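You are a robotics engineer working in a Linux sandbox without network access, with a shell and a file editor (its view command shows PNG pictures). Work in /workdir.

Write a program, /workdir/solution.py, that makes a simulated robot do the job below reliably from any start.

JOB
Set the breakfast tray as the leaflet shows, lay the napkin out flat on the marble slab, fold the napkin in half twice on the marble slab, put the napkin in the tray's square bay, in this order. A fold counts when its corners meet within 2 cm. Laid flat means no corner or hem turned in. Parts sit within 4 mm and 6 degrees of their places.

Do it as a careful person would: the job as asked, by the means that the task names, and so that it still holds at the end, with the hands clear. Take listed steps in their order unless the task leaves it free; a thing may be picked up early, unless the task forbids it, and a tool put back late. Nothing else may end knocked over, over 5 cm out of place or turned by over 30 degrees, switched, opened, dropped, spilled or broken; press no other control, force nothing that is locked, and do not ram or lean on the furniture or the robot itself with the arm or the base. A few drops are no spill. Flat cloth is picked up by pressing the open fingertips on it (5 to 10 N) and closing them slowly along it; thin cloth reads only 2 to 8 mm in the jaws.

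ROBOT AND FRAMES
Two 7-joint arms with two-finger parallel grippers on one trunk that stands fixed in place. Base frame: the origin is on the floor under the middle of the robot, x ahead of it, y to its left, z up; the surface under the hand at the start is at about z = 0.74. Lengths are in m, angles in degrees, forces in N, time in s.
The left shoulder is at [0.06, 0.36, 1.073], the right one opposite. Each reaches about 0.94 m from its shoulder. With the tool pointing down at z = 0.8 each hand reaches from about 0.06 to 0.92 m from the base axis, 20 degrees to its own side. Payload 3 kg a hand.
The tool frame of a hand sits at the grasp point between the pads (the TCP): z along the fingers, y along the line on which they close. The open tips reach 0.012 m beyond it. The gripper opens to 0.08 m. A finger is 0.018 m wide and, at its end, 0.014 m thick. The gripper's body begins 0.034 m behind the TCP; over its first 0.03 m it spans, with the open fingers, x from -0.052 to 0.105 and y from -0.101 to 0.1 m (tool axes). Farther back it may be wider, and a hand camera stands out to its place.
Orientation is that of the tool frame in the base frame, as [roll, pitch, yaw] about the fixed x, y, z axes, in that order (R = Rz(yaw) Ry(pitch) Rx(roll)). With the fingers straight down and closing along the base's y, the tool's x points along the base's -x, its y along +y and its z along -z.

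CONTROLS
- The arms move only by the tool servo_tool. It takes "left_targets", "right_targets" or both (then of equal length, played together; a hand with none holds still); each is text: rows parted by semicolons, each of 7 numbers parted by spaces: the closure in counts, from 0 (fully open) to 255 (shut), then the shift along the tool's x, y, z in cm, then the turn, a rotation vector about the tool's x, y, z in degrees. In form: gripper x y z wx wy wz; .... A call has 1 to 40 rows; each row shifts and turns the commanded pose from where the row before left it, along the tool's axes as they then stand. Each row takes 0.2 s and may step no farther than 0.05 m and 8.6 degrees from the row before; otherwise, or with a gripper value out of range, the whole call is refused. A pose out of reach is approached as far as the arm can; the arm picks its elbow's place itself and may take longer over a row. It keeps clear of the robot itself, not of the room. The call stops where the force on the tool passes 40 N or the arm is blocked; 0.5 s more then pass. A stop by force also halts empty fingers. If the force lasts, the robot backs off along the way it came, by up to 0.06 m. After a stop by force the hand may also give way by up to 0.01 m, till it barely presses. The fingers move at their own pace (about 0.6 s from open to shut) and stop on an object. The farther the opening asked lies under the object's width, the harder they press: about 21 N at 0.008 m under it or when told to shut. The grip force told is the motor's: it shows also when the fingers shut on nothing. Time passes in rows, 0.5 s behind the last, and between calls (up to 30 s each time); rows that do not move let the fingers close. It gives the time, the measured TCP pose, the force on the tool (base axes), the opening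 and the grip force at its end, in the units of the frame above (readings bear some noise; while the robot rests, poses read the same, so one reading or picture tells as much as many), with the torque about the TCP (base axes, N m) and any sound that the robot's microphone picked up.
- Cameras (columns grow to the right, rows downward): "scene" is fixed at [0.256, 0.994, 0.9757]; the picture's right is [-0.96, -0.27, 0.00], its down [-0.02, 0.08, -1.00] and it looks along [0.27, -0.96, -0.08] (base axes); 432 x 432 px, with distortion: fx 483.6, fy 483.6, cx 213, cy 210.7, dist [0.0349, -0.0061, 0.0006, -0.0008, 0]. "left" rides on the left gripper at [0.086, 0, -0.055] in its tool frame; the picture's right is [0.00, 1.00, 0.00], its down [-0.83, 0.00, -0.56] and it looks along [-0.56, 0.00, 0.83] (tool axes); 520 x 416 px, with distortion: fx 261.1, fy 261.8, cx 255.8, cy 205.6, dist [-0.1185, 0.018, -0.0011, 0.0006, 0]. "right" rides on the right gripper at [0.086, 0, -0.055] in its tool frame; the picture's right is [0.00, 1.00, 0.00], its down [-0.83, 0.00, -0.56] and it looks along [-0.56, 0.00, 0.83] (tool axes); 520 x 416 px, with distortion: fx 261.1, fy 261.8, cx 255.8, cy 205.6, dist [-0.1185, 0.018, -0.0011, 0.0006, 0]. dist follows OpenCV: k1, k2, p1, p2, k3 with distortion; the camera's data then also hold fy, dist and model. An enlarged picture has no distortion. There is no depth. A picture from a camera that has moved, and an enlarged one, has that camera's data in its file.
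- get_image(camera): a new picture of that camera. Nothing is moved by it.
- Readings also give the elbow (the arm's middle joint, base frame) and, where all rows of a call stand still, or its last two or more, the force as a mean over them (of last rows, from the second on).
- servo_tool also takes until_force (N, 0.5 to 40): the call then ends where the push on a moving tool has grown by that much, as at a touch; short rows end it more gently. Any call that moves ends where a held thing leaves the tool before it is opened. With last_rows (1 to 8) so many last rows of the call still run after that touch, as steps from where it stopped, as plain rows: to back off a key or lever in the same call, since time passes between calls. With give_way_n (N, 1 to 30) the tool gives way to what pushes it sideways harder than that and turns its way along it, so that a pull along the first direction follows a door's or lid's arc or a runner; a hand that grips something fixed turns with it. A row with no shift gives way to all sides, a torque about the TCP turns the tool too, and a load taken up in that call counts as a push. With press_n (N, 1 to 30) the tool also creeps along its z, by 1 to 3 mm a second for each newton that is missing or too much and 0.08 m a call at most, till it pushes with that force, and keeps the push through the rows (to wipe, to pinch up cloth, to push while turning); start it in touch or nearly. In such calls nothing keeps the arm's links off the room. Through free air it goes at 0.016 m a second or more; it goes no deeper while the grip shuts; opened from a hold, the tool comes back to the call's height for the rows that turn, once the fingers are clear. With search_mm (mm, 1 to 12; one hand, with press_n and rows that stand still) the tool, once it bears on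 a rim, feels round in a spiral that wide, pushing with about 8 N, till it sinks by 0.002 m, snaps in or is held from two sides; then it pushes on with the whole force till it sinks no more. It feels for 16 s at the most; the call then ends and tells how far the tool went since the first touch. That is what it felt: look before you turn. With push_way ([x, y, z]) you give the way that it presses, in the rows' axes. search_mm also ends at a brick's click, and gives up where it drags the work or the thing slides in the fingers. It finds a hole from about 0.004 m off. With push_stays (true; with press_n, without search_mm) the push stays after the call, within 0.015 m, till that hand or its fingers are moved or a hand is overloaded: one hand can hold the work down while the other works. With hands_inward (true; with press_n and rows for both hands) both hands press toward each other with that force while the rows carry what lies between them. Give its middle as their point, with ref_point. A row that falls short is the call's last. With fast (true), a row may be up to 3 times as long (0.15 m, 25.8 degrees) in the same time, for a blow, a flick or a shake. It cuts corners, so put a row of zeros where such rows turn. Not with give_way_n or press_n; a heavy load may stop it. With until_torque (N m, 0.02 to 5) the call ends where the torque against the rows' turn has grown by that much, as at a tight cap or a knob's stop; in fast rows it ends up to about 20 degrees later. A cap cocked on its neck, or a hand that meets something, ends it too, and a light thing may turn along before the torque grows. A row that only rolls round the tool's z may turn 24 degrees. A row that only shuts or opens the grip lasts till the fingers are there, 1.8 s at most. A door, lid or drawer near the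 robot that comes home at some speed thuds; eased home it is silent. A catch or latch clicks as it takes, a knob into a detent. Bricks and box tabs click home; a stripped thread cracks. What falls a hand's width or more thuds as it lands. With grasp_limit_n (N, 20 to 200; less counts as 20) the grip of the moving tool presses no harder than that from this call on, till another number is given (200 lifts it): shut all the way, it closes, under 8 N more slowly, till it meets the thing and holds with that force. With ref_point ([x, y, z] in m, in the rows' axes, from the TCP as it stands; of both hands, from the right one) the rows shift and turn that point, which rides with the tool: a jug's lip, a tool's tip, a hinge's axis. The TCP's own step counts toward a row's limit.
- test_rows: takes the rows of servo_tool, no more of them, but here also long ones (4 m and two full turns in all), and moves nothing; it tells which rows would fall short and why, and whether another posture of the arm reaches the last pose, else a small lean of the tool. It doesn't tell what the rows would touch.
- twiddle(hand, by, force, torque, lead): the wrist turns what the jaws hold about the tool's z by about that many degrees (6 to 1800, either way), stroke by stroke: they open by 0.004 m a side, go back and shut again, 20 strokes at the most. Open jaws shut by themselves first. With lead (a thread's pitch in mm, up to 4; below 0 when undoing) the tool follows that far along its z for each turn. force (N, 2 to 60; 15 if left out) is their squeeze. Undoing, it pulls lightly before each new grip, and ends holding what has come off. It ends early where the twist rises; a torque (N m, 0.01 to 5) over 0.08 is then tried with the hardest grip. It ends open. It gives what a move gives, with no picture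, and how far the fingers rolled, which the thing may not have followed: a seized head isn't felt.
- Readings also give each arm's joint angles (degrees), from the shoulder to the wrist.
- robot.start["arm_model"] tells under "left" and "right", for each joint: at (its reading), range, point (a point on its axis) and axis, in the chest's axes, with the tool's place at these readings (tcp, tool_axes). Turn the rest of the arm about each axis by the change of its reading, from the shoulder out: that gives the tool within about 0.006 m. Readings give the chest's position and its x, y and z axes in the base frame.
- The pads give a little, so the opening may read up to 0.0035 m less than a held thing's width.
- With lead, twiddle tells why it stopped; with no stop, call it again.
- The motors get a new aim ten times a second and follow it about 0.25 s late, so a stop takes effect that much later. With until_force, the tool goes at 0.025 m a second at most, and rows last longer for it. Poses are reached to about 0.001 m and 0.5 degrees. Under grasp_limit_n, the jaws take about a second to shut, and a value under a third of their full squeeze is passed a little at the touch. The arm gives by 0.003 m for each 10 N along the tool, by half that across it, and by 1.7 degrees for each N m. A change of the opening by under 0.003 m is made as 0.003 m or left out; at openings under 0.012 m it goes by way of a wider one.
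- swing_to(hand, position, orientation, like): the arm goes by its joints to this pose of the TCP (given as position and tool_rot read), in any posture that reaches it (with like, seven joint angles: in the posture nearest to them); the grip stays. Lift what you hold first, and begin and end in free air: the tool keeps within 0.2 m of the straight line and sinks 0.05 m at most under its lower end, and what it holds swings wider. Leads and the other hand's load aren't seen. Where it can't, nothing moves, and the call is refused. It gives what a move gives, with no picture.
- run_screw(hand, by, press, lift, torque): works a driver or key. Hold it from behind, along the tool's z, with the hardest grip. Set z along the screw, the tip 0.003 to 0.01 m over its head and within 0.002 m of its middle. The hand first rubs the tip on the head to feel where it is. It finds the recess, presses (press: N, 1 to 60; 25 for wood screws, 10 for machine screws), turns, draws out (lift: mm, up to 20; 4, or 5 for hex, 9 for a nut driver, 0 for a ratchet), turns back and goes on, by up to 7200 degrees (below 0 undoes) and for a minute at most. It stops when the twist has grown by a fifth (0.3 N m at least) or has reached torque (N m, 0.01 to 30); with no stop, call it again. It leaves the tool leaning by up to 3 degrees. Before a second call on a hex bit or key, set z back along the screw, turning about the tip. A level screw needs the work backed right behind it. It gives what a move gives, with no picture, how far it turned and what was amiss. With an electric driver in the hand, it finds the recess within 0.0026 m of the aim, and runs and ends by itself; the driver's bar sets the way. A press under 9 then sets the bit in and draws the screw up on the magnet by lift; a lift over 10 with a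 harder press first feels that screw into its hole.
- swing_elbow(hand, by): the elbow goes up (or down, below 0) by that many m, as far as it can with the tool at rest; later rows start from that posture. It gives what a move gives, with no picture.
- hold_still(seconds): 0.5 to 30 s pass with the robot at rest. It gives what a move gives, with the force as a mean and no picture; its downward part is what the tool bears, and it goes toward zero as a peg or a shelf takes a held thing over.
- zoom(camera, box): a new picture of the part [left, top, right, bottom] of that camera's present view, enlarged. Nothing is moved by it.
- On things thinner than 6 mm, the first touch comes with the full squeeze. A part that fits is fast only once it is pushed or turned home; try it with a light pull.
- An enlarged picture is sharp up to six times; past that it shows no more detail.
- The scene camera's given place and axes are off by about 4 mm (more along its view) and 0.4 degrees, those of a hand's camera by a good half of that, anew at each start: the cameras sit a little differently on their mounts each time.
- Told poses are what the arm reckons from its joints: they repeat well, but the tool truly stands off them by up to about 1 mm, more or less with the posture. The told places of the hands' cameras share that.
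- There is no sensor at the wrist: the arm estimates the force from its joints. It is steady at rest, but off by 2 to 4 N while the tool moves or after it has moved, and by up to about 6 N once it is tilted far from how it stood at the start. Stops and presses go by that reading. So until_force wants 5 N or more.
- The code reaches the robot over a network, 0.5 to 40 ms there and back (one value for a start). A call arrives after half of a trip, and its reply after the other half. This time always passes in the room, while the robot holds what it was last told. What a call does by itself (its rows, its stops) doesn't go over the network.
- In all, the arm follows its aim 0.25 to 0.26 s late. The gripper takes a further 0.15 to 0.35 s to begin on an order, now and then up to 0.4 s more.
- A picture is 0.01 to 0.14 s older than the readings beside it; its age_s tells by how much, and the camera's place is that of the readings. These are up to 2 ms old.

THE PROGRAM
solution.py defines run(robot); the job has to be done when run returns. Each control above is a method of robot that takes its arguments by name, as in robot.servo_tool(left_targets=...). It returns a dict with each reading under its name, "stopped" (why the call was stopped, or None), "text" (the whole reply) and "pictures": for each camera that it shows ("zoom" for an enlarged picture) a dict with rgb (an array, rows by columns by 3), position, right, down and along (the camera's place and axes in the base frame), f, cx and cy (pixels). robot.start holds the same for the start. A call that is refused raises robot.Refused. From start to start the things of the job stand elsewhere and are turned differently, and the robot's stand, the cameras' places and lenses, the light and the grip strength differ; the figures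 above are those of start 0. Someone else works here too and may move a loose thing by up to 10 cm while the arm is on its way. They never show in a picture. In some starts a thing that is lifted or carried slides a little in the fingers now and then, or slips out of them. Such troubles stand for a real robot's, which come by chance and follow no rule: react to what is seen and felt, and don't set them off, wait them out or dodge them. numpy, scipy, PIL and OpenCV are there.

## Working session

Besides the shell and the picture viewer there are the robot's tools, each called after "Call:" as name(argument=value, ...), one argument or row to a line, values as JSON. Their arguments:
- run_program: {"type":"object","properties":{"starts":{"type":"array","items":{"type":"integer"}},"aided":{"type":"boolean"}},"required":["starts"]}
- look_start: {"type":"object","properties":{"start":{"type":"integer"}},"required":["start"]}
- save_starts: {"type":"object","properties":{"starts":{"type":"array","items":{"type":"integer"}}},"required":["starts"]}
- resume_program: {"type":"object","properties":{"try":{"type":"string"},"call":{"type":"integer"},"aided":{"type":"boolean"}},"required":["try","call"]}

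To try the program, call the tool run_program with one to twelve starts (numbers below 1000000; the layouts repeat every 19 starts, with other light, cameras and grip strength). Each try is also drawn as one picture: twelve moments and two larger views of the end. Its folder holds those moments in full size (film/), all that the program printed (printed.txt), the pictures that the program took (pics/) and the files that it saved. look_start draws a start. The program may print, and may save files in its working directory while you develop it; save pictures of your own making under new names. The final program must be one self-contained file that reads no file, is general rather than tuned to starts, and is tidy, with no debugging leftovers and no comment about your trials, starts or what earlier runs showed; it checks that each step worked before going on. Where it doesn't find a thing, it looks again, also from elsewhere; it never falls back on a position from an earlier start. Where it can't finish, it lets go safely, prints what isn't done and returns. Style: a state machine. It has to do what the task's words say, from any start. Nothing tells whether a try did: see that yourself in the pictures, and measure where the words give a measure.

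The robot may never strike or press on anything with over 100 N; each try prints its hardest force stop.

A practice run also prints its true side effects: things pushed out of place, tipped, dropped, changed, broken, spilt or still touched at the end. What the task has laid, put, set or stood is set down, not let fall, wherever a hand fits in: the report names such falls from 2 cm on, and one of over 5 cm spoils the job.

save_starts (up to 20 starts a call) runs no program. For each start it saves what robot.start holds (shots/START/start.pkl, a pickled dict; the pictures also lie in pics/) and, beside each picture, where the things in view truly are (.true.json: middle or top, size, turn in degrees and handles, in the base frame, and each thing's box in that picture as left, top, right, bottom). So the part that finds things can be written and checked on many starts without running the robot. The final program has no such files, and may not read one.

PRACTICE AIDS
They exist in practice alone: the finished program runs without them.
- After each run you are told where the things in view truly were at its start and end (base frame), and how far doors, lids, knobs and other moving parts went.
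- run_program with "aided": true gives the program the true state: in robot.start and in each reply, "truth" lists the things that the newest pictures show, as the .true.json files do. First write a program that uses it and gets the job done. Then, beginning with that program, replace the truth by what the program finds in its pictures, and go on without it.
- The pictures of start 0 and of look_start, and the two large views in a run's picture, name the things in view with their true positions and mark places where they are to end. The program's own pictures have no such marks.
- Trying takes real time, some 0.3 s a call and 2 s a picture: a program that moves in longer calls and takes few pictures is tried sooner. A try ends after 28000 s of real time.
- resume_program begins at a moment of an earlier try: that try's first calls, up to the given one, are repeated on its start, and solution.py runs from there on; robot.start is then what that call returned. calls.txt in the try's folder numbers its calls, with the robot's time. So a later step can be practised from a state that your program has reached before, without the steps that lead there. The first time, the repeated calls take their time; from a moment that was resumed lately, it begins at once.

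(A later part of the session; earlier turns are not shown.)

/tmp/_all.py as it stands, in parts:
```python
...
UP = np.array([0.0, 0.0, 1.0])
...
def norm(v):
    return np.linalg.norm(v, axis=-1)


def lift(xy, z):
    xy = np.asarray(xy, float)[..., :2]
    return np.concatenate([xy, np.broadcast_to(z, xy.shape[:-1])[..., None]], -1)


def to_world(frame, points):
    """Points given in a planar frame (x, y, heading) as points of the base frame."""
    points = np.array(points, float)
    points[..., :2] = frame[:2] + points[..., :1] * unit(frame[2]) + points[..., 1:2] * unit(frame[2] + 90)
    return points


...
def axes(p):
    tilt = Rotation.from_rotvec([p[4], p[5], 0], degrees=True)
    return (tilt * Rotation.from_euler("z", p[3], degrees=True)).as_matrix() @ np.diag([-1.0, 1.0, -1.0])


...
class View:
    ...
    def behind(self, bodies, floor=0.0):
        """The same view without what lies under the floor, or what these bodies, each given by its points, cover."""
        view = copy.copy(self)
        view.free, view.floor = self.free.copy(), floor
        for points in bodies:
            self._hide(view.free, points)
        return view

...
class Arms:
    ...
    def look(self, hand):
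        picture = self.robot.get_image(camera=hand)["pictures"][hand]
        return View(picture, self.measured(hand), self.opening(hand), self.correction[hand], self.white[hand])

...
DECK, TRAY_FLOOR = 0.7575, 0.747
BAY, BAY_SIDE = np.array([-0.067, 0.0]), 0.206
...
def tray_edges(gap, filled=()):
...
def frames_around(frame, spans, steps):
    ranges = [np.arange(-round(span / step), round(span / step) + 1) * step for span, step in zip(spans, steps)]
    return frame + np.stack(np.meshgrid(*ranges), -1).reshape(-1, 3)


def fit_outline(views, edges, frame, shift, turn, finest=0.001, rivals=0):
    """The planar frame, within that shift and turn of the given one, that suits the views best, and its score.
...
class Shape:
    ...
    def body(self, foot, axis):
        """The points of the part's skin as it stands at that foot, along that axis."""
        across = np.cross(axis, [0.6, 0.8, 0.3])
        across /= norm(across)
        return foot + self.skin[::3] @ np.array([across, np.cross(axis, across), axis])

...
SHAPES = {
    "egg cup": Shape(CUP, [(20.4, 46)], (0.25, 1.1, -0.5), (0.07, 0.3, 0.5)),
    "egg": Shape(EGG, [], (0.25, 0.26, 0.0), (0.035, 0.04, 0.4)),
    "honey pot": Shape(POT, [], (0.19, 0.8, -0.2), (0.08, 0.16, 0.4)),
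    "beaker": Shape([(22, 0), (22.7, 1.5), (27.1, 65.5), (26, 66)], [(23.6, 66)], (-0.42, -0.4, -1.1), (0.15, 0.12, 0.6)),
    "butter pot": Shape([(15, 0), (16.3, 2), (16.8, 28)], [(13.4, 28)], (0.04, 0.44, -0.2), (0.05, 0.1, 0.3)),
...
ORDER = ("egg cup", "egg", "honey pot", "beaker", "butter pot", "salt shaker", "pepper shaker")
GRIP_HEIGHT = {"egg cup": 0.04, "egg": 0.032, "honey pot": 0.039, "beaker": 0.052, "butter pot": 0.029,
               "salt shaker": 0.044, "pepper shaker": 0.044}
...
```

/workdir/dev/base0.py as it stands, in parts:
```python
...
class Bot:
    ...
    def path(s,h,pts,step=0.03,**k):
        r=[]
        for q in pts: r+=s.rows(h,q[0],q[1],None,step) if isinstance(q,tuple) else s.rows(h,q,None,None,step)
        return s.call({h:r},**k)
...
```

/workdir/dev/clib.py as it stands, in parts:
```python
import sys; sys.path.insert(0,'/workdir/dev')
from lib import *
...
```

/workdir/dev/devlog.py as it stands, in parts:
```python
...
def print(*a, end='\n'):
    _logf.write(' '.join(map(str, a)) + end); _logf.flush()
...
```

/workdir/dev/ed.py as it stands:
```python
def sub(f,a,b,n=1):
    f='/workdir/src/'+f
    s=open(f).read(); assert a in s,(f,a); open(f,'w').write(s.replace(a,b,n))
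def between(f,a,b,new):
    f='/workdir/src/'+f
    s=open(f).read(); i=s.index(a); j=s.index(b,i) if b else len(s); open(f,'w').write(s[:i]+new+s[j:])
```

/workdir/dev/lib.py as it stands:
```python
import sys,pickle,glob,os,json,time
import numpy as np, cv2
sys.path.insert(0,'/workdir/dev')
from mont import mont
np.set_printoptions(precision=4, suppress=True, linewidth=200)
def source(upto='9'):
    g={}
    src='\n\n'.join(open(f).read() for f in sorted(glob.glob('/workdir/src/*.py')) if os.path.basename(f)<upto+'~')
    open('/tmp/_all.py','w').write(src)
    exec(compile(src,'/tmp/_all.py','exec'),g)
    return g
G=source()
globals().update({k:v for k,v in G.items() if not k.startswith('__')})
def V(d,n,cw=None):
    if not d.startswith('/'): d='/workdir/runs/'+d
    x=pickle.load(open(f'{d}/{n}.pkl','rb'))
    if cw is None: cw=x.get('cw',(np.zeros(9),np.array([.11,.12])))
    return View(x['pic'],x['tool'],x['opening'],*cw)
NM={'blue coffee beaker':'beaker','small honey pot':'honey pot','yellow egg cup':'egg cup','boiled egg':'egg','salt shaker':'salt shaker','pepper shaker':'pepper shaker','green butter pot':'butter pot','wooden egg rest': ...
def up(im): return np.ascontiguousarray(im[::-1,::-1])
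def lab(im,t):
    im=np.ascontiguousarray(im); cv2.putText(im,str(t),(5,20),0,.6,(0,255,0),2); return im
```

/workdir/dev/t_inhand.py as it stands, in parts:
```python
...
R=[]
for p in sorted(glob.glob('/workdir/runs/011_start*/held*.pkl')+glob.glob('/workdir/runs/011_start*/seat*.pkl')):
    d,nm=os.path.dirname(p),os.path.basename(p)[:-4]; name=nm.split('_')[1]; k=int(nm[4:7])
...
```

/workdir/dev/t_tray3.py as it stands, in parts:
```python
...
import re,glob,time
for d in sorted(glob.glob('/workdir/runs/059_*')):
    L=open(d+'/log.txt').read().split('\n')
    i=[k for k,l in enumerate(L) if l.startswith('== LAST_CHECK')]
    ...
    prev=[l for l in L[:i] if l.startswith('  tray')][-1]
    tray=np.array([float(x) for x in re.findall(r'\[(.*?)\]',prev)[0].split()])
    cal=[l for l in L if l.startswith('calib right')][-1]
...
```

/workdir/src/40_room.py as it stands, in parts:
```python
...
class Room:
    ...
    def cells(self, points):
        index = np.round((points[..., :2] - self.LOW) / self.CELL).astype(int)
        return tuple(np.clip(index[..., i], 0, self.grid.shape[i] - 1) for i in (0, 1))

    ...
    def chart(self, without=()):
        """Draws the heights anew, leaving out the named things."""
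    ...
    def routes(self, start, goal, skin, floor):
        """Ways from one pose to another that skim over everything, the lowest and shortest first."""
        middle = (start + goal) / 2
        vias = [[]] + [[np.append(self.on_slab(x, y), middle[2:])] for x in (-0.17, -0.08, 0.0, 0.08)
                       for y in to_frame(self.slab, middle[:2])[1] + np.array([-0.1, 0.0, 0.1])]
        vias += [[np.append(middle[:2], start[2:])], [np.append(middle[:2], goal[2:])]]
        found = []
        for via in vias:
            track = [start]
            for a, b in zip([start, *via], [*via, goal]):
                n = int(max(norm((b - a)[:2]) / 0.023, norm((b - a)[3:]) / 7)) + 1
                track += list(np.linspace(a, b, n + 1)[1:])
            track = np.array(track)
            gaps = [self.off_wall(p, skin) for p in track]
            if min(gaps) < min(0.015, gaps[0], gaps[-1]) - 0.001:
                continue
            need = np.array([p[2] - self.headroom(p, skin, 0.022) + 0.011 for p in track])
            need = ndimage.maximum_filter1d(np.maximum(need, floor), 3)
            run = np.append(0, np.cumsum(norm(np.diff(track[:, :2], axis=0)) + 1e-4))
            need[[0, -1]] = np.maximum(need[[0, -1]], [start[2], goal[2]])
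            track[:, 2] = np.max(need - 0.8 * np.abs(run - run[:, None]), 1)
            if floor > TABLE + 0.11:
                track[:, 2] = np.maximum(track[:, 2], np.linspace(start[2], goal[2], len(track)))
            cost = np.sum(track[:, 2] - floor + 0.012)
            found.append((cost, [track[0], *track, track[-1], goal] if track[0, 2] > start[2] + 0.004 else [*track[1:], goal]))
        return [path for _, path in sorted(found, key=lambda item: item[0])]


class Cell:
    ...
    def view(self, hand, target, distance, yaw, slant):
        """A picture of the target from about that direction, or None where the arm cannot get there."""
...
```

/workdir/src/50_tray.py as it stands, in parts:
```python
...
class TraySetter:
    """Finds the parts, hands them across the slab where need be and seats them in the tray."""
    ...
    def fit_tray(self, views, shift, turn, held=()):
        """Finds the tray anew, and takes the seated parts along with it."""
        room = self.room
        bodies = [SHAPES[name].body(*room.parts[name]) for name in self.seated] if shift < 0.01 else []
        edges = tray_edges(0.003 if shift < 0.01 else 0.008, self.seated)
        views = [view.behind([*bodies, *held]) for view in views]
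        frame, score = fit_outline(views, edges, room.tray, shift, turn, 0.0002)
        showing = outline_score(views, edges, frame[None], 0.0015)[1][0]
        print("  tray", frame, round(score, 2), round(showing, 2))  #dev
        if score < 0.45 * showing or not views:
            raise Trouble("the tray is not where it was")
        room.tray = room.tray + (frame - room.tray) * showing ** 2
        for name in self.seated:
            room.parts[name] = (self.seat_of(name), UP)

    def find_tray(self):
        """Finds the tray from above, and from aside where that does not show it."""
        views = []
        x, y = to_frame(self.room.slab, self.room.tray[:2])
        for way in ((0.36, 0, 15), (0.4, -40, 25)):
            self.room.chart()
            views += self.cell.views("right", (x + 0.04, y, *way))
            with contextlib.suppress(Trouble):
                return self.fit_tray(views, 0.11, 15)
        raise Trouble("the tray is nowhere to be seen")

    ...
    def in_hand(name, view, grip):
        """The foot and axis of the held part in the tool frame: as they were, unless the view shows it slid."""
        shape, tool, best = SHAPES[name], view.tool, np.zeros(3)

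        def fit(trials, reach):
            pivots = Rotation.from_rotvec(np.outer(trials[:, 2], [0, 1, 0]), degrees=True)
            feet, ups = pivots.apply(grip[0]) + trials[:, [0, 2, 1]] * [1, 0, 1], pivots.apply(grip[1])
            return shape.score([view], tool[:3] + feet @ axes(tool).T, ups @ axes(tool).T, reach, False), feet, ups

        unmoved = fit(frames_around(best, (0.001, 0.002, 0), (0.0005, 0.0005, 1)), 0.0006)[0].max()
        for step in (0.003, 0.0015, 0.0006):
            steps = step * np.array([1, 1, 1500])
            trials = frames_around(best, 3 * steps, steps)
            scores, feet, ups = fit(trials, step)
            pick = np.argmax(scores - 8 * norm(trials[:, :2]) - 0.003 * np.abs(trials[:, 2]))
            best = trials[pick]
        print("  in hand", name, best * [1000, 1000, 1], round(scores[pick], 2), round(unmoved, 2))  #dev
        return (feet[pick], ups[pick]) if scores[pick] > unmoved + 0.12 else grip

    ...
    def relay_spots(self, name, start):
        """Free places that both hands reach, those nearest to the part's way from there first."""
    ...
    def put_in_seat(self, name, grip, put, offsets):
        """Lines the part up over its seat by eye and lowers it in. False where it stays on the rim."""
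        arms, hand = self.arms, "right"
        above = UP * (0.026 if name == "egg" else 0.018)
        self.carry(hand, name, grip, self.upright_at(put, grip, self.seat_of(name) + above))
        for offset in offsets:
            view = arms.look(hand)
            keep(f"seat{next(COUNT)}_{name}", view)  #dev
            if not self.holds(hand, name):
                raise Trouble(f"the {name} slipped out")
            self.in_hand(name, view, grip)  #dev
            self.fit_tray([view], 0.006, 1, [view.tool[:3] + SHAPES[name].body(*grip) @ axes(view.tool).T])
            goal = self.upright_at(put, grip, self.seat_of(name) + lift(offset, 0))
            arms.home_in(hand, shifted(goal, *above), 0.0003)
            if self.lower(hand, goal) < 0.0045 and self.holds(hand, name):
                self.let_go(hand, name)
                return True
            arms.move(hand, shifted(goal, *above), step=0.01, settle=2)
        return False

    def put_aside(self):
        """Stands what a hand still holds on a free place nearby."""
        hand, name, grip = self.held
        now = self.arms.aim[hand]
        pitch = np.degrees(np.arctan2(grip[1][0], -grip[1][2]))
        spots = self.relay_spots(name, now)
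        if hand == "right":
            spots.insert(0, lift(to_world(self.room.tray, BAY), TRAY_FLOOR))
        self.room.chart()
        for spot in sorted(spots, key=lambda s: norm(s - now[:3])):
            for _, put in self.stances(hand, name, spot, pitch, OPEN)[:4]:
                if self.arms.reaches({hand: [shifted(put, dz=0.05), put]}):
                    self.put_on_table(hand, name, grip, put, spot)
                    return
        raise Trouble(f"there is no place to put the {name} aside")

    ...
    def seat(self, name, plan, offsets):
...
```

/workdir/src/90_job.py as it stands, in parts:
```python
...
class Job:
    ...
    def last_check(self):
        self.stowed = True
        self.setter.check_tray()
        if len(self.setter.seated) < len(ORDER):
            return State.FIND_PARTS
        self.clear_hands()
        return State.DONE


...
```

```bash
cd /workdir; cat > dev/t_tray4.py <<'E'
import sys; sys.path.insert(0,'/workdir/dev')
from clib import *
import re,glob,time
rng=np.random.default_rng(1); G['print']=lambda *a,**k:None
R=[]
for d in sorted(glob.glob('/workdir/runs/059_*')):
    L=open(d+'/log.txt').read().split('\n')
    trays=[np.array([float(x) for x in re.findall(r'\[(.*?)\]',l)[0].split()]) for l in L if l.startswith('  tray')]
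    for f in sorted(glob.glob(d+'/seat*.pkl'))[:7]:
        nm=os.path.basename(f)[:-4]; name=nm.split('_')[1]
        v=V(d,nm); seated=ORDER[:ORDER.index(name)]
        tool=v.tool; A=axes(tool)
        held=SHAPES[name].body(tool[:3]-UP*GRIP_HEIGHT[name],UP)
        v=v.behind([held])
        ref=max((fit_outline([v],tray_edges(0.003,seated),t,.006,1,.0002) for t in trays[::3]),key=lambda x:x[1])
        off=np.array([*rng.uniform(-.07,.07,2),rng.uniform(-8,8)])
        e=tray_edges(0.008,seated)
        fr,s=fit_outline([v],e,ref[0]+off,.11,15,.0002,7)
        err=norm((fr-ref[0])[:2])*1000
        R.append((err<2,s))
        if err>2 or d.endswith('307'): print(d[-3:],nm,np.round((fr-ref[0])*[1000,1000,1],1),round(s,2),round(ref[1],2),fr)
R=np.array(R); print(len(R),R[:,0].mean(),np.percentile(R[R[:,0]>0,1],[0,10,50]))
E
python3 dev/t_tray4.py
```

```text
303 seat116_honey pot [-3.5  4.2 -3.5] 0.35 0.71 [ 0.5835 -0.3004 -3.293 ]
307 seat102_egg cup [-0. -0. -0.] 0.87 0.86 [ 0.5877 -0.3568  0.3302]
307 seat106_egg cup [ 0.  -0.2  0.1] 0.83 0.83 [ 0.5874 -0.3568  0.2703]
307 seat120_egg [-0.  -0.1 -0. ] 0.84 0.84 [ 0.5876 -0.3567  0.2059]
307 seat127_honey pot [ 0.2 -0.1  0.1] 0.55 0.67 [ 0.5872 -0.3572  0.3294]
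307 seat134_beaker [ 0.1  0.2 -0.3] 0.64 0.87 [ 0.587  -0.3571  0.2418]
307 seat138_butter pot [ 0.1  0.1 -0. ] 0.9 0.89 [ 0.5879 -0.3567  0.3318]
307 seat142_butter pot [-0.  -0.1  0. ] 0.86 0.87 [ 0.5883 -0.3567  0.364 ]
311 seat120_beaker [-1.3 -2.3  1.7] 0.57 0.79 [ 0.5852 -0.4102  1.9459]
84 0.9761904761904762 [0.4791 0.5891 0.8122]
```

```bash
cd /workdir; cat > /tmp/e2.py <<'E'
import sys; sys.path.insert(0,'/workdir/dev')
from ed import *
sub('50_tray.py','''        for step in (0.003, 0.0015, 0.0006):
            steps = step * np.array([1, 1, 1500])
            trials = frames_around(best, 3 * steps, steps)
''','''        best[1] = 0.009
        for step, span in ((0.0024, 5), (0.0012, 3), (0.0006, 3)):
            steps = step * np.array([1, 1, 2000])
            trials = frames_around(best, span * steps, steps)
''')
sub('50_tray.py','''        frame, score = fit_outline(views, edges, room.tray, shift, turn, 0.0002)
''','''        frame, score = fit_outline(views, edges, room.tray, shift, turn, 0.0002, rivals=7 * (shift > 0.01))
''')
E
python3 /tmp/e2.py
cat > dev/t_inh2.py <<'E'
import sys; sys.path.insert(0,'/workdir/dev')
from clib import *
import re,glob,time
out=[]
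G['print']=lambda *a,**k:out.append(a)
n=0
for f in sorted(glob.glob('/workdir/runs/059_*/seat*.pkl')+glob.glob('/workdir/runs/059_*/held*.pkl')):
    d=os.path.dirname(f); nm=os.path.basename(f)[:-4]; name=nm.split('_')[1]; k=int(nm[4:7])
    if not glob.glob(f'{d}/down{k-1}*'): continue
    v=V(d,nm); A=axes(v.tool)
    grip=(-UP*GRIP_HEIGHT[name]@A, UP@A)
    r=TraySetter.in_hand(name,v,grip); n+=1
    if r is not grip: print(d[-3:],nm,*out[-1][2:],np.round((r[0]-grip[0])*1000,1))
print(n)
E
python3 dev/t_inh2.py; grep -h "in hand" runs/059_*/log.txt | awk '{if ($(NF-1)>$NF+0.12) print}'
```

```text
301 held149_honey pot [1.8 4.8 3.6] 0.6 0.42 [4.1 0.  5.7]
307 seat151_salt shaker [ 6.6 13.8  4.8] 0.68 0.35 [10.3  0.  13.6]
310 seat160_honey pot [ -2.4  12.  -19.2] 0.65 0.44 [-15.2   0.    9.8]
310 seat166_honey pot [ 5.4 -2.4  0. ] 0.77 0.59 [ 5.4  0.  -2.4]
188
  in hand honey pot [1.2 4.8 4.5] 0.6 0.42
  in hand egg cup [-14.7  -4.2  -2.7] 0.35 0.17
  in hand salt shaker [ 4.8   3.6  18.45] 0.61 0.36
  in hand honey pot [-6.3 12.  -6.3] 0.61 0.42
  in hand honey pot [3.9 6.  9. ] 0.6 0.42
  in hand honey pot [ 5.7 -2.7 -0.9] 0.78 0.6
```

```bash
cd /workdir; cat > /tmp/e3.py <<'E'
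import sys; sys.path.insert(0,'/workdir/dev')
from ed import *
sub('50_tray.py','''            self.fit_tray([view], 0.006, 1, [view.tool[:3] + SHAPES[name].body(*grip) @ axes(view.tool).T])
''','''            self.follow_tray(view, view.tool[:3] + SHAPES[name].body(*grip) @ axes(view.tool).T)
''')
sub('50_tray.py','''    def find_tray(self):''','''    def follow_tray(self, view, held):
        """Makes sure of the tray's place from over a seat. Where it has been moved, it is found again before all else."""
        try:
            self.fit_tray([view], 0.006, 1, [held])
        except Trouble:
            self.fit_tray([view], 0.11, 15, [held])
            raise

    def find_tray(self):''')
sub('50_tray.py','''        hand, name, grip = self.held
        now = self.arms.aim[hand]
        pitch = np.degrees(np.arctan2(grip[1][0], -grip[1][2]))
        spots = self.relay_spots(name, now)
        if hand == "right":
            spots.insert(0, lift(to_world(self.room.tray, BAY), TRAY_FLOOR))
        self.room.chart()
''','''        hand, name, grip = self.held
        now, grip = self.arms.aim[hand], self.in_hand(name, self.arms.look(hand), grip)
        pitch = np.degrees(np.arctan2(grip[1][0], -grip[1][2]))
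        spots, bay = self.relay_spots(name, now), lift(to_world(self.room.tray, BAY), TRAY_FLOOR)
        self.room.chart()
        if hand == "right" and self.room.relief[0.022][self.room.cells(bay)] < DECK:
            spots.insert(0, bay)
''')
sub('40_room.py','''            need = ndimage.maximum_filter1d(np.maximum(need, floor), 3)
''','''            need = ndimage.maximum_filter1d(np.maximum(need, floor) + np.clip(need - floor, 0, 0.007), 3)
''')
sub('90_job.py','''        self.stowed = True
''','''        self.stowed = True
        self.room.napkin, self.room.napkin_height = self.napkin.sheet.points, 0.025
''')
E
python3 /tmp/e3.py; python3 dev/build.py; cat dev/mkh.py; cat dev/x_job.py; cat dev/bases.txt | tr '\n' ' '; cat dev/notray.py; cat dev/f1.py; cat dev/f2.py
```

```text
2709 lines
import re,glob,numpy as np
T=[]
for d in ['015_start5','015_start6','016_start14','015_start4','015_start12','015_start13']+[l.strip() for l in open('/workdir/dev/bases.txt')]:
    L=open(f'/workdir/runs/{d}/log.txt').read(); A=lambda s:[float(x) for x in s.split()]
    m=re.findall(r'\[(.*?)\]',re.search(r'^slab.*',L,re.M)[0]); e=dict(name=d,slab=A(m[0]),tray=A(m[1]),leaflet=A(m[2]))
    for h in ('left','right'): e[h]=[A(x) for x in re.findall(r'\[(.*?)\]',re.search(f'^calib {h}.*',L,re.M)[0])]
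    import json; e['cam']=json.load(open(f'/workdir/runs/{d}/pics/000_scene.json'))['position']
    T.append(e)
open('/workdir/dev/h.py','w').write('BASES = '+repr(T)+'''
def harness(robot):
    if 'left_position' not in robot.start or 'left_joint angles' not in robot.start:
        robot.start = robot.hold_still(seconds=0.5)
    cell = Cell(robot); a, r = cell.arms, cell.room
    for h in HANDS:
        if a.reading[h + '_gripper_force'] > 5: a.closure[h] = 255
    _SC['p'] = p = robot.get_image(camera='scene')['pictures']['scene']
    e = min(BASES, key=lambda e: norm(np.subtract(e['cam'], p['position'])))
    r.slab, r.tray, r.leaflet = (np.array(e[k]) for k in ('slab', 'tray', 'leaflet')); _SC['S'] = r.slab
    for h in HANDS: a.correction[h], a.white[h] = map(np.array, e[h])
    for n, (x, y, _) in WELLS.items(): r.parts[n] = (lift(to_world(r.tray, [x, y]), TRAY_FLOOR), UP)
    r.chart(); print('BASE', e['name'], r.slab, r.leaflet)
    return cell, NapkinHandler(cell)
''')
def run(robot):
    cell, n = harness(robot); job = Job(robot); job.cell, job.arms, job.room, job.napkin = cell, cell.arms, cell.room, n
    job.setter = TraySetter(cell); job.setter.find_tray = lambda: 0
    job.smoothed = True; n.folds = globals().get('FOLDS'); n.heading = globals().get('HEADING', 0.0)
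    state, k = State.READ_NAPKIN, 0
    while state not in (State.LAST_CHECK, State.FREE_NAPKIN) and k < globals().get('STEPS', 22):
        k += 1; step, after, _ = job.states[state]; job.visits[state] += 1
        print('==', state.name, job.arms.reading['clock']); before = state
        try:
            state = step(); watch(job, before)
        except Trouble as t:
            print('Trouble', t); state = after
        if state is State.SPREAD and not globals().get('MAY_SPREAD'): break
    print('END', state)
NO_TRAY = True
def sweep(job):
    room, arms, cell = job.room, job.arms, job.cell
    parts = {n: f for n, (f, _) in room.parts.items() if to_frame(room.slab, f)[1] < .30 and n != 'egg rest'}
    room.parts = {}; room.chart(); cell.park('right')
    for n, f in sorted(parts.items(), key=lambda kv: kv[1][0]):
        arms.set_opening('left', .02)
        start = pose((f[0], f[1] - .045), TOUCH + .009, -90, 20, (-12 if f[0] > .7 else 0, 0))
        try:
            if cell.travel('left', at_height(start, TABLE + .13)):
                arms.move('left', start, step=.03, until_force=15)
                arms.move('left', shifted(start, dy=room.slab[1] + .35 - f[1]), step=.015)
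                arms.move('left', at_height(arms.aim['left'], TABLE + .13))
        except Trouble as t: print('sweep', t)
TraySetter.find_tray = lambda self, *a, **k: 0
import sys,glob,re,numpy as np
def arr(l): return np.array(eval(re.search(r'\[\[.*\]\]',l)[0]))
nums=lambda s:[float(x) for x in re.findall(r'-?\d+\.?\d*(?:e-?\d+)?',s)]
fold=sys.argv[1]
f=lambda v:'(%s)'%' '.join('%3.0f'%(x*1000) for x in v)
for d in sorted(x for a in sys.argv[2:] for x in glob.glob('/workdir/runs/%s_*'%a)):
    try: L=open(d+'/log.txt').read().split('\n')
    except OSError: continue
    for i,l in enumerate(L):
        if l.startswith('== FOLD '):
            blk=[]
            for x in L[i+1:]:
                if x.startswith('=='): break
                blk.append(x)
            g=lambda p:[x for x in blk if x.startswith(p)]
            if not g('NAP FOLD'+fold) or '[[' not in g('NAP FOLD'+fold)[0]: continue
            K=arr(g('NAP k1')[0]); E=arr(g('NAP end')[-1]); F=arr(g('NAP FOLD')[0])
            top=np.argsort(-K[:,2])[:2]; bot=np.argsort(-K[:,2])[2:]
            top=top[np.argsort(-K[top,1])]; bot=bot[np.argsort(-K[bot,1])]
            vs=[nums(x.split('(')[1]) for x in blk if re.match(r'  v\d+ \d\d .*\(',x)]
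            car=[nums(x) for x in g('  carry')][-1]
            hands=[np.array(car[0:2]),np.array(car[5:7])]
            out=[]
            for s in (0,1):
                t,b=top[s],bot[s]
                out.append('gap%s est%s z%2.0f drawn%s inhand%s rel%s'%(f((F[t]-F[b])[:2]),f(np.array(vs[s][:2])-K[b,:2]),(K[b,2]-.74)*1000,f((F[b]-K[b])[:2]),f(E[t,:2]-hands[s]),f((F[t]-E[t])[:2])))
            print(d[-12:].replace('_start',' '),' || '.join(out))
import sys,glob,re,numpy as np
def arr(l): return np.array(eval(re.search(r'\[\[.*\]\]',l)[0]))
f=lambda v:'(%s)'%' '.join('%3.0f'%(x*1000) for x in v)
R=[]
for d in sorted(x for a in sys.argv[1:] for x in glob.glob('/workdir/runs/%s_*'%a)):
    try: L=open(d+'/log.txt').read().split('\n')
    except OSError: continue
    ks=[i for i,l in enumerate(L) if l.startswith('NAP STOW2 [[')]
    if not ks: continue
    k=ks[0]; last=lambda p:arr([l for l in L[:k] if l.startswith(p)][-1])
    K,F,O,S=last('NAP k1'),last('NAP FOLD2'),last('NAP OFFER2'),arr(L[k])
    o=np.argsort(-K[:,2]); top,bot=o[:2],o[2:]
    # within the held pair the outer one (top after folding) was the lower layer of the strip
    K1=arr([l for l in L[:k] if l.startswith('NAP k1')][-2]); held1=set(np.argsort(-K1[:,2])[:2])
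    t_in=[i for i in top if i in held1]; t_out=[i for i in top if i not in held1]; b_in=[i for i in bot if i in held1]; b_out=[i for i in bot if i not in held1]
    if len(t_in)!=1: continue
    order=[b_in[0],t_in[0],t_out[0]]
    rot=lambda v:np.array([v[1],-v[0]])
    row=[(F[i]-F[b_out[0]])[:2] for i in order]+[rot((S[i]-S[b_out[0]])[:2]) for i in order]
    R.append(row); print(d[-12:],'fold',*map(f,row[:3]),' bay',*map(f,row[3:]))
R=np.array(R); print('mean',*map(f,R.mean(0))); print('sd  ',*map(f,R.std(0)))
```

```bash
cd /workdir; python3 dev/f1.py 1 057 058 059; echo; python3 dev/f2.py 057 058 059; grep -h "^PAIRS FOLD1" runs/05[789]_*/log.txt
```

```text
057 190 gap(  2  -3) est(  6   5) z 7 drawn(  7   1) inhand( -1   5) rel( 23  -4) || gap(  4   1) est( 10  -1) z13 drawn( 11  -4) inhand(  1 -10) rel( 28  -1)
057 192 gap(  5  -1) est(  5  -2) z 5 drawn(  4   1) inhand(  1   5) rel( 28   1) || gap( -2  -2) est( -1   2) z 5 drawn(  4   1) inhand(  0 -15) rel( 27   7)
057 195 gap(  9  -2) est(  4   2) z 2 drawn(  1   1) inhand( -0   3) rel( 30   0) || gap(  7  -4) est( 11   2) z13 drawn(  9  -4) inhand( -1 -13) rel( 28   0)
057 196 gap(  0   2) est(  2   2) z 9 drawn(  5   1) inhand(  0  14) rel( 26  -1) || gap(  1  -1) est(  1  -2) z10 drawn(  5  -2) inhand( -0 -12) rel( 28   0)
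057 198 gap( -4  11) est(  4  11) z14 drawn( 14   4) inhand( -0  16) rel( 28  -1) || gap(  9   3) est(  8   0) z11 drawn(  4   0) inhand( -0 -10) rel( 26   2)
057 201 gap( 11   1) est(  7  -2) z 1 drawn(  3  -1) inhand( -0  18) rel( 30  -8) || gap( 12   1) est(  6   0) z 8 drawn(  3  -3) inhand(  0 -11) rel( 32   1)
057 202 gap( -1   1) est(  3   4) z 9 drawn(  9   1) inhand( -0  12) rel( 31  -5) || gap(  1  -5) est( -3   0) z 1 drawn(  4  -3) inhand( -0 -13) rel( 32  -5)
057 203 gap(-19  15) est( -1   8) z 3 drawn(  1   1) inhand( -0  13) rel(  6  -2) || gap( 14   1) est(  4  -3) z 5 drawn(  0   0) inhand(  0  -2) rel( 33   3)
057 203 gap(-14  -2) est( -2   5) z 9 drawn(  7   4) inhand(  0  -1) rel( 20   4) || gap(  9   0) est(  9  -3) z 5 drawn(  4   0) inhand(  0  -8) rel( 24   6)
057 205 gap(  3   5) est(  1   2) z 1 drawn(  4   2) inhand( -0   3) rel( 29   5) || gap( 16   2) est( 10   2) z 5 drawn(  0  -1) inhand( -0  -8) rel( 30   7)
057 206 gap(  8   1) est(  6  -1) z 5 drawn(  3   0) inhand( -1  13) rel( 29  -2) || gap(  5   2) est(  4   7) z 5 drawn(  5  -2) inhand( -0 -14) rel( 31  -1)
057 207 gap( -2  12) est(  3   7) z 8 drawn(  5  -2) inhand( -2  13) rel( 26  -4) || gap(  7   8) est(  3  -3) z 1 drawn(  6  -1) inhand(  1  -5) rel( 33  10)
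057 208 gap(  6  -5) est(  7   1) z13 drawn(  8   1) inhand(  1   9) rel( 29  -5) || gap(  2 -11) est(  5  -3) z14 drawn(  8  -3) inhand(  0 -17) rel( 25  -1)
058 190 gap( 12   8) est( 18  -4) z 6 drawn(  9  -2) inhand(  0  18) rel( 28  -8) || gap( 11   0) est(  9   5) z 8 drawn(  2  -2) inhand(  0  -7) rel( 30  -2)
058 191 gap( -1   2) est(  0   3) z 3 drawn(  4   0) inhand( -0  11) rel( 26  -2) || gap(  0  -1) est(  0   0) z10 drawn(  3  -3) inhand(  1 -13) rel( 29  -2)
058 194 gap(  5   1) est(  6  -3) z 6 drawn(  1   0) inhand(  1  12) rel( 26  -4) || gap( -5 -13) est(  8  -3) z21 drawn( 18  -2) inhand( -0 -14) rel( 27   1)
058 195 gap( -3   5) est(  2   2) z13 drawn(  4   6) inhand( -1   5) rel( 27   0) || gap(  0   1) est(  8  12) z 5 drawn(  8  -6) inhand( -0 -16) rel( 27   3)
058 196 gap(  1   5) est(  5   3) z11 drawn(  5   2) inhand( -1  15) rel( 29  -2) || gap(  0   1) est(  0   0) z10 drawn(  0   0) inhand(  0  -6) rel( 29  -3)
058 200 gap(  4   5) est(  7   4) z12 drawn(  8   2) inhand( -1  15) rel( 33  -3) || gap(  5   1) est(  6   4) z15 drawn(  9  -5) inhand( -1 -14) rel( 34   0)
058 201 gap( -7  -4) est( -3   1) z 5 drawn(  3   3) inhand(  0  -3) rel( 26   8) || gap(  5   7) est(  1   3) z 1 drawn(  1   1) inhand(  0  -7) rel( 31   5)
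058 203 gap( -5   6) est(  0  -2) z 5 drawn(  5  -1) inhand(  0  12) rel( 25  -3) || gap(  8   5) est(  5  -1) z 5 drawn(  1  -1) inhand( -0  -6) rel( 32   7)
058 205 gap(  6  10) est(  8   4) z 1 drawn(  1   1) inhand(  0  10) rel( 26   1) || gap( -1  -2) est( -2   1) z 1 drawn(  2   0) inhand(  0 -10) rel( 29   2)
058 207 gap(  3   0) est(  5  -6) z 8 drawn(  0   1) inhand(  1  10) rel( 27   1) || gap( -2  -5) est( -2   2) z 2 drawn(  6  -1) inhand(  1 -15) rel( 32   3)
058 208 gap(  2   3) est(  1  -1) z 1 drawn(  3   1) inhand(  1  12) rel( 28  -5) || gap( -1   8) est(  5   1) z 3 drawn(  3  -1) inhand(  1   9) rel( 19   0)
059 300 gap( -3   7) est(  5  -1) z 5 drawn(  8   3) inhand(  0  17) rel( 26   0) || gap(  3   0) est( -1  -1) z 1 drawn(  0   0) inhand( -1  -5) rel( 28   0)
059 301 gap(  1   5) est(  5   1) z 6 drawn(  4   0) inhand( -1  16) rel( 27  -3) || gap(  1   0) est(  3   2) z11 drawn(  4   0) inhand(  0 -12) rel( 29   4)
059 302 gap(  2  -5) est( -1  -1) z 4 drawn(  0   0) inhand( -0  10) rel( 28  -7) || gap( -6  -4) est(  7   1) z 6 drawn( 15  -1) inhand( -0 -10) rel( 28   0)
059 303 gap( 12  -9) est(  3   0) z 1 drawn( -5  -3) inhand(  0   6) rel( 29 -10) || gap( -7  12) est(  8  -1) z 7 drawn( 30   0) inhand( -1   7) rel( 43   3)
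059 304 gap(  3   9) est(  9   6) z 5 drawn(  5   0) inhand(  0  17) rel( 24  -4) || gap(  5   3) est(  2   0) z 4 drawn(  3   0) inhand( -0 -12) rel( 32   6)
059 305 gap(  6  -3) est(  6  -1) z 6 drawn(  4  -1) inhand( -0  10) rel( 29  -5) || gap( -3 -11) est( -3  -5) z 9 drawn(  2  -2) inhand( -1 -15) rel( 29  -1)
059 306 gap( -2   2) est(  3   0) z 7 drawn(  4   0) inhand( -0  13) rel( 28  -4) || gap( -1   0) est(  0   0) z 5 drawn(  3   0) inhand( -0 -10) rel( 27   2)
059 308 gap(  3   3) est(  5   0) z 5 drawn(  6  -1) inhand(  0  15) rel( 28  -6) || gap( -7  -8) est(  9  -1) z20 drawn( 21  -1) inhand( -0 -13) rel( 29  -2)
059 309 gap(-13 -11) est(  2  -2) z 5 drawn(  2   2) inhand( -0   1) rel( 14  -4) || gap(  1  -3) est(  1   2) z 1 drawn(  3   1) inhand( -0 -10) rel( 32   2)
059 310 gap( -3   5) est(  4   1) z 9 drawn(  7   3) inhand(  1  12) rel( 29   2) || gap(  5   4) est(  0  -3) z10 drawn(  0  -2) inhand(  0  -7) rel( 31   4)
059 311 gap(  1   5) est(  0   3) z 2 drawn(  2   2) inhand( -0   7) rel( 27  -1) || gap( 14   7) est( 15  -3) z18 drawn( 11  -6) inhand( -0   5) rel( 39  -2)

057_start190 fold ( -2   3) (  0   5) ( -5   6)  bay ( -3   2) ( -1   5) ( -4   6)
057_start198 fold ( -3   8) (  8   3) ( -6   8)  bay ( -3   8) (  5   3) (-10   9)
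057_start202 fold (  4   2) (  2   3) ( -1   4)  bay (  2   3) (  1   4) ( -1   6)
057_start205 fold ( -4  17) (  0  15) (-12  14)  bay ( -2  19) (-18  19) (-29  20)
057_start206 fold ( -1   5) (  1   0) ( -5  -3)  bay ( -2   4) (  1  -0) ( -5  -3)
057_start207 fold ( -8   8) (  9 -12) ( -8   8)  bay ( -8   8) (  6 -14) ( -8   8)
058_start190 fold ( -2   9) (  1   9) (-11   9)  bay ( -2   9) (  0  10) ( -9   9)
058_start191 fold ( -2   0) (  5  -3) (  0  -4)  bay ( -1   1) (  4  -2) ( -2  -1)
058_start194 fold (  7  -4) ( 14 -14) (  8 -18)  bay (  3  -2) (  9 -11) (  5 -15)
058_start195 fold ( -2   0) (  6 -14) ( -2 -10)  bay ( -1  -0) (  6 -14) ( -1 -11)
058_start196 fold ( -2  -1) ( -2   2) ( -8   2)  bay ( -1  -0) (  0   1) ( -8  -3)
058_start200 fold ( -2   6) (  7  -4) ( -1  -4)  bay ( -2   6) (  6  -4) (  0  -3)
058_start203 fold ( -5   7) (  9   2) ( -8  -2)  bay ( -4   7) (  7  -0) ( -7  -2)
058_start205 fold (  0   0) (  2  -3) (-10  -5)  bay (  0  -0) (  2  -2) (-13  -5)
058_start207 fold (  3  -2) (  3  -8) (  2 -10)  bay (  2  -1) (  3  -7) ( -2  -8)
059_start300 fold ( -1   4) (  3   2) ( -8   2)  bay ( -1   4) (  1   3) (-16   5)
059_start301 fold ( -4   2) (  1   1) ( -9   0)  bay ( -2   2) (  3   3) (-14   4)
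059_start302 fold (  5  -6) ( 19  -9) ( 20  -9)  bay (  3  -5) (  8  -7) (  7  -7)
059_start303 fold (-14  -7) (  7  -6) (  9 -18)  bay (-14  -3) (  2  -6) (  0 -14)
059_start304 fold ( -3   4) (  4   0) (-16  -7)  bay ( -2   4) (  4   2) (-13  -7)
059_start305 fold (  7  -2) ( 10  -9) (  9 -13)  bay (  5  -1) (  8  -7) (  6 -11)
059_start306 fold ( -2   1) (  2   4) ( -5   6)  bay (-16  -1) (-11   5) (-15   7)
059_start308 fold (  3  -5) (  7 -14) ( -3 -18)  bay (  3  -6) (  8 -14) ( -3 -20)
059_start309 fold ( -1   3) (  0 -14) ( -1   1)  bay ( -2   1) ( -8 -15) (  1   1)
059_start310 fold ( -4   5) (  0   3) ( -8   7)  bay ( -2   4) (  2   2) (-12   7)
059_start311 fold (-11  13) (  7   1) ( -3   0)  bay ( -9  14) (  6  -0) ( -2   1)
mean ( -2   3) (  5  -2) ( -3  -2) ( -2   3) (  2  -2) ( -6  -1)
sd   (  5   6) (  5   8) (  8   9) (  5   5) (  6   8) (  8   9)
PAIRS FOLD1 5/4 5/4 316/316 317/317 319/319 320/320 z [ 5.  8. 10.  9.]
PAIRS FOLD1 3/3 10/5 315/315 316/316 317/317 318/318 z [13.  4.  4.  4.]
PAIRS FOLD1 9/8 10/9 317/317 319/319 321/321 324/323 z [ 2.  5. 12.  8.]
PAIRS FOLD1 2/1 3/2 319/319 320/320 321/321 322/322 z [ 8. 10.  8.  6.]
PAIRS FOLD1 11/9 12/12 310/310 313/313 321/321 324/324 z [10. 14.  9.  8.]
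PAIRS FOLD1 12/12 13/11 318/318 319/319 319/319 320/320 z [4. 5. 8. 2.]
PAIRS FOLD1 1/1 5/5 315/315 316/316 320/320 321/321 z [7. 2. 1. 7.]
PAIRS FOLD1 14/14 25/24 306/306 307/307 323/322 323/322 z [ 2.  4. 13.  5.]
PAIRS FOLD1 14/14 17/9 306/306 307/307 308/308 308/308 z [18.  3.  9.  6.]
PAIRS FOLD1 6/6 19/16 316/316 318/318 321/321 323/323 z [ 1.  1. 11.  1.]
PAIRS FOLD1 5/5 11/8 319/319 320/320 321/321 322/322 z [9. 2. 1. 1.]
PAIRS FOLD1 11/11 25/12 301/301 309/309 314/313 322/321 z [ 1.  4. 23.  1.]
PAIRS FOLD1 8/8 11/11 308/308 313/313 319/319 324/324 z [7. 9. 7. 8.]
PAIRS FOLD1 11/11 19/14 306/306 306/306 314/314 315/314 z [ 4.  7. 14.  1.]
PAIRS FOLD1 1/1 2/2 318/318 319/319 320/320 321/321 z [2. 8. 7. 1.]
PAIRS FOLD1 14/14 15/5 306/306 307/307 319/319 320/320 z [15.  8. 10.  1.]
PAIRS FOLD1 6/6 14/1 317/317 318/318 322/322 323/323 z [ 8. 15.  1.  8.]
PAIRS FOLD1 1/1 6/5 315/315 316/316 320/320 321/321 z [ 8. 10.  9.  5.]
PAIRS FOLD1 5/5 7/6 317/317 318/318 322/322 323/323 z [10.  9.  7.  7.]
PAIRS FOLD1 8/8 14/9 313/313 317/317 320/320 324/324 z [12.  1.  5.  7.]
PAIRS FOLD1 9/9 10/8 313/313 318/318 319/319 324/324 z [ 3.  2. 12.  5.]
PAIRS FOLD1 2/2 16/12 310/310 312/312 320/320 322/322 z [12.  2.  1.  1.]
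PAIRS FOLD1 5/5 7/3 315/315 315/315 320/320 320/320 z [8. 1. 1. 2.]
PAIRS FOLD1 4/4 8/8 307/307 310/310 315/315 318/318 z [1. 1. 1. 2.]
PAIRS FOLD1 4/3 11/8 314/314 314/314 321/321 321/321 z [10.  3.  1.  2.]
PAIRS FOLD1 1/1 9/5 315/315 315/315 320/320 320/320 z [ 9. 11. 10.  2.]
PAIRS FOLD1 8/7 10/5 314/314 318/318 319/319 323/323 z [ 9.  5.  1. 10.]
PAIRS FOLD1 14/14 19/15 294/294 304/304 307/306 317/317 z [ 1. 12.  4.  6.]
PAIRS FOLD1 6/6 18/9 307/307 310/310 316/316 319/319 z [ 2.  4. 16.  1.]
PAIRS FOLD1 10/7 12/11 309/309 312/312 320/320 323/323 z [11.  9.  7.  3.]
PAIRS FOLD1 2/1 3/3 317/317 317/317 319/319 319/319 z [1. 5. 3. 1.]
PAIRS FOLD1 11/11 13/4 312/312 315/315 320/320 323/323 z [14.  6. 10.  2.]
PAIRS FOLD1 4/3 20/17 306/306 309/309 316/316 319/319 z [ 1.  1.  4. 11.]
PAIRS FOLD1 6/6 6/6 317/317 321/321 322/322 326/326 z [7. 7. 6. 7.]
PAIRS FOLD1 12/5 16/16 311/311 316/316 318/318 323/323 z [ 1.  9.  5. 12.]
```

```bash
cd /workdir; cat > dev/f3.py <<'E'
import sys,glob,re,numpy as np
from scipy.optimize import minimize
def arr(l): return np.array(eval(re.search(r'\[\[.*\]\]',l)[0]))
def sets(runs):
  for d in sorted(x for a in runs for x in glob.glob('/workdir/runs/%s_*'%a)):
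    try: L=open(d+'/log.txt').read().split('\n')
    except OSError: continue
    ks=[i for i,l in enumerate(L) if l.startswith('NAP FOLD2 [[')]
    for k in ks:
        li=lambda p,k=k:[i for i,l in enumerate(L[:k+1]) if l.startswith(p) and '[[' in l]
        k2,k1=li('NAP k1')[-1],li('NAP k1')[-2]
        K,K1,F,F1=arr(L[k2]),arr(L[k1]),arr(L[k]),arr(L[li('NAP FOLD1')[-1]])
        o=np.argsort(-K[:,2]); top,bot=o[:2],o[2:]; held1=set(np.argsort(-K1[:,2])[:2])
        t_in=[i for i in top if i in held1]; t_out=[i for i in top if i not in held1]; b_in=[i for i in bot if i in held1]; b_out=[i for i in bot if i not in held1]
        if len(t_in)!=1: continue
        order=[b_out[0],b_in[0],t_in[0],t_out[0]]
        nxt=[l for l in L[k+1:] if l.startswith('NAP STOW2 [[') or l.startswith('NAP FOLD')]
        S=arr(nxt[0])[order] if nxt and 'STOW' in nxt[0] else None
        yield dict(d=d,L=L,k=k,k2=k2,k1=k1,order=order,K=K[order],F=F[order],F1=F1[order],K1=K1[order],S=S)
mx=lambda T:max(np.linalg.norm(a-b) for a in T for b in T)*1000
if __name__=='__main__':
    R=[]
    for e in sets(sys.argv[1:]):
        F=e['F']; S=e['S'] if e['S'] is not None else F
        sh=lambda v:F+np.outer([0,0,1,1],[*v,0])
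        c=(F[:2].mean(0)-F[2:].mean(0))[:2]
        g=lambda T:[np.linalg.norm(T[0]-T[1])*1000,np.linalg.norm(T[2]-T[3])*1000]
        r=[*g(e['F1']),*g(F),mx(F),mx(F[:,:2]),mx(sh(c)),mx(sh((F[1]-F[2])[:2]+[.004,0])),mx(S),mx(S[:,:2])]
        R.append(r); print(e['d'][-12:],'f1 %2.0f %2.0f -> %2.0f %2.0f | 3D %2.0f 2D %2.0f | centroid %2.0f inner %2.0f | bay %2.0f %2.0f'%tuple(r),' z',np.round((F[:,2]-.74)*1000),np.round((S[:,2]-.747)*1000))
    R=np.array(R); print(R.mean(0).round(1),(R>20).mean(0).round(2),len(R))
E
python3 dev/f3.py 056 057 058 059
```

```text
056_start194 f1 12 12 ->  8 12 | 3D 23 2D 22 | centroid 12 inner 12 | bay 23 22  z [7. 4. 1. 9.] [ 0. -3. -6.  2.]
056_start195 f1  5  6 ->  5  6 | 3D 12 2D 10 | centroid  8 inner 10 | bay 10  8  z [1. 2. 3. 9.] [1. 2. 2. 8.]
056_start197 f1  3  8 ->  2  7 | 3D 11 2D 11 | centroid  7 inner  7 | bay 11 11  z [1. 2. 3. 5.] [1. 2. 3. 5.]
056_start198 f1  2  9 ->  3 11 | 3D 11 2D 11 | centroid 11 inner 11 | bay 18 18  z [6. 6. 7. 6.] [5. 5. 7. 4.]
056_start201 f1 306 323 -> 194  9 | 3D 194 2D 194 | centroid 194 inner 196 | bay 194 194  z [10.  1.  4.  3.] [ 3. -6. -3. -4.]
056_start202 f1 14  9 ->  7  5 | 3D  9 2D  9 | centroid  7 inner 13 | bay  9  9  z [4. 6. 4. 8.] [2. 4. 2. 5.]
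056_start204 f1  7  5 ->  7  7 | 3D 10 2D 10 | centroid  7 inner  8 | bay 13 13  z [2. 2. 3. 4.] [2. 2. 3. 4.]
056_start206 f1  6 11 ->  5  9 | 3D 10 2D  8 | centroid  9 inner  9 | bay 10  7  z [1. 2. 4. 8.] [1. 1. 3. 8.]
056_start208 f1 19  6 ->  3  1 | 3D  8 2D  6 | centroid  6 inner  9 | bay  6  3  z [ 5.  6. 10. 11.] [4. 6. 8. 9.]
057_start190 f1  5  5 ->  4  5 | 3D  8 2D  8 | centroid  5 inner  6 | bay  8  7  z [2. 2. 5. 5.] [1. 1. 4. 5.]
057_start198 f1 11 12 ->  9 15 | 3D 15 2D 15 | centroid 15 inner 18 | bay 16 16  z [1. 2. 3. 3.] [1. 2. 3. 3.]
057_start202 f1  5  1 ->  5  3 | 3D  5 2D  5 | centroid  5 inner  8 | bay  6  6  z [1. 2. 2. 3.] [1. 2. 2. 3.]
057_start205 f1 19  6 -> 18 12 | 3D 20 2D 18 | centroid 18 inner 22 | bay 36 35  z [1. 4. 7. 9.] [1. 7. 5. 6.]
057_start206 f1  5 11 ->  5  7 | 3D 11 2D  9 | centroid  8 inner  8 | bay 10  8  z [1. 1. 6. 8.] [1. 1. 6. 8.]
057_start207 f1 11 25 -> 11 28 | 3D 28 2D 26 | centroid 28 inner 36 | bay 27 26  z [ 1.  1.  1. 10.] [1. 1. 1. 9.]
057_start208 f1 11  8 ->  7 17 | 3D 24 2D 24 | centroid 17 inner 17 | bay 24 24  z [2. 4. 1. 3.] [-5. -3. -6. -4.]
058_start190 f1 11 19 ->  9 15 | 3D 17 2D 14 | centroid 15 inner 16 | bay 16 13  z [ 1.  1.  1. 10.] [ 1.  1.  1. 10.]
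058_start191 f1  1  2 ->  2  5 | 3D  8 2D  8 | centroid  6 inner  6 | bay  6  6  z [4. 5. 8. 9.] [4. 4. 6. 8.]
058_start194 f1 14 15 ->  8 11 | 3D 21 2D 20 | centroid 11 inner 12 | bay 17 16  z [2. 2. 1. 9.] [1. 2. 2. 8.]
058_start195 f1 14  6 -> 11  9 | 3D 18 2D 16 | centroid 11 inner 11 | bay 17 16  z [ 1. 12.  5.  6.] [ 1. 10.  3.  4.]
058_start196 f1  1  6 ->  2  6 | 3D  8 2D  8 | centroid  6 inner  6 | bay  9  9  z [6. 6. 7. 7.] [4. 5. 6. 5.]
058_start200 f1  5  7 ->  6  8 | 3D 13 2D 13 | centroid  8 inner  9 | bay 13 13  z [3. 4. 4. 5.] [2. 3. 3. 4.]
058_start203 f1  9 10 ->  9 25 | 3D 25 2D 17 | centroid 25 inner 26 | bay 23 14  z [ 1.  1.  1. 19.] [ 1.  1.  1. 19.]
058_start205 f1  2 16 ->  1 13 | 3D 13 2D 12 | centroid 13 inner 13 | bay 16 15  z [1. 2. 3. 8.] [1. 2. 3. 8.]
058_start207 f1  5  7 ->  4  5 | 3D 13 2D 10 | centroid  8 inner 11 | bay 11  8  z [1. 2. 4. 9.] [1. 2. 4. 9.]
059_start300 f1  4 11 ->  4 13 | 3D 13 2D 11 | centroid 13 inner 13 | bay 18 17  z [1. 2. 2. 8.] [1. 2. 2. 8.]
059_start301 f1  1  9 ->  4 10 | 3D 10 2D 10 | centroid 10 inner 11 | bay 17 17  z [4. 4. 6. 9.] [3. 4. 6. 8.]
059_start302 f1  8 10 ->  9  7 | 3D 23 2D 22 | centroid  9 inner 14 | bay 14 11  z [1. 5. 1. 8.] [ 1.  6.  4. 11.]
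059_start303 f1 14 19 -> 16 16 | 3D 32 2D 25 | centroid 23 inner 29 | bay 26 18  z [ 1.  2. 11. 21.] [ 1.  2. 10. 21.]
059_start304 f1  6 18 ->  5 24 | 3D 24 2D 21 | centroid 24 inner 24 | bay 23 19  z [ 1.  1.  3. 14.] [ 1.  1.  2. 14.]
059_start305 f1 12 10 ->  7  6 | 3D 17 2D 16 | centroid  7 inner 13 | bay 14 13  z [ 6.  7.  7. 12.] [ 5.  6.  6. 11.]
059_start306 f1  2  3 ->  2  8 | 3D  9 2D  8 | centroid  8 inner  8 | bay 17 17  z [1. 2. 4. 6.] [2. 2. 4. 5.]
059_start308 f1 11 13 ->  6 13 | 3D 19 2D 18 | centroid 13 inner 13 | bay 21 20  z [ 5.  4.  3. 11.] [ 4.  4.  3. 11.]
059_start309 f1  4 20 ->  3 18 | 3D 18 2D 17 | centroid 18 inner 22 | bay 19 18  z [ 1.  1.  3. 13.] [1. 1. 3. 7.]
059_start310 f1  6  6 ->  6  9 | 3D 11 2D 11 | centroid  9 inner 12 | bay 15 15  z [4. 4. 5. 6.] [4. 4. 5. 4.]
059_start311 f1 16 12 -> 17 12 | 3D 22 2D 22 | centroid 17 inner 21 | bay 21 21  z [ 6.  2.  5. 11.] [4. 3. 4. 9.]
[16.5 18.8 11.9 10.8 20.5 19.1 17.  18.9 21.  19.5] [0.03 0.06 0.03 0.08 0.31 0.22 0.14 0.22 0.28 0.19] 36
```

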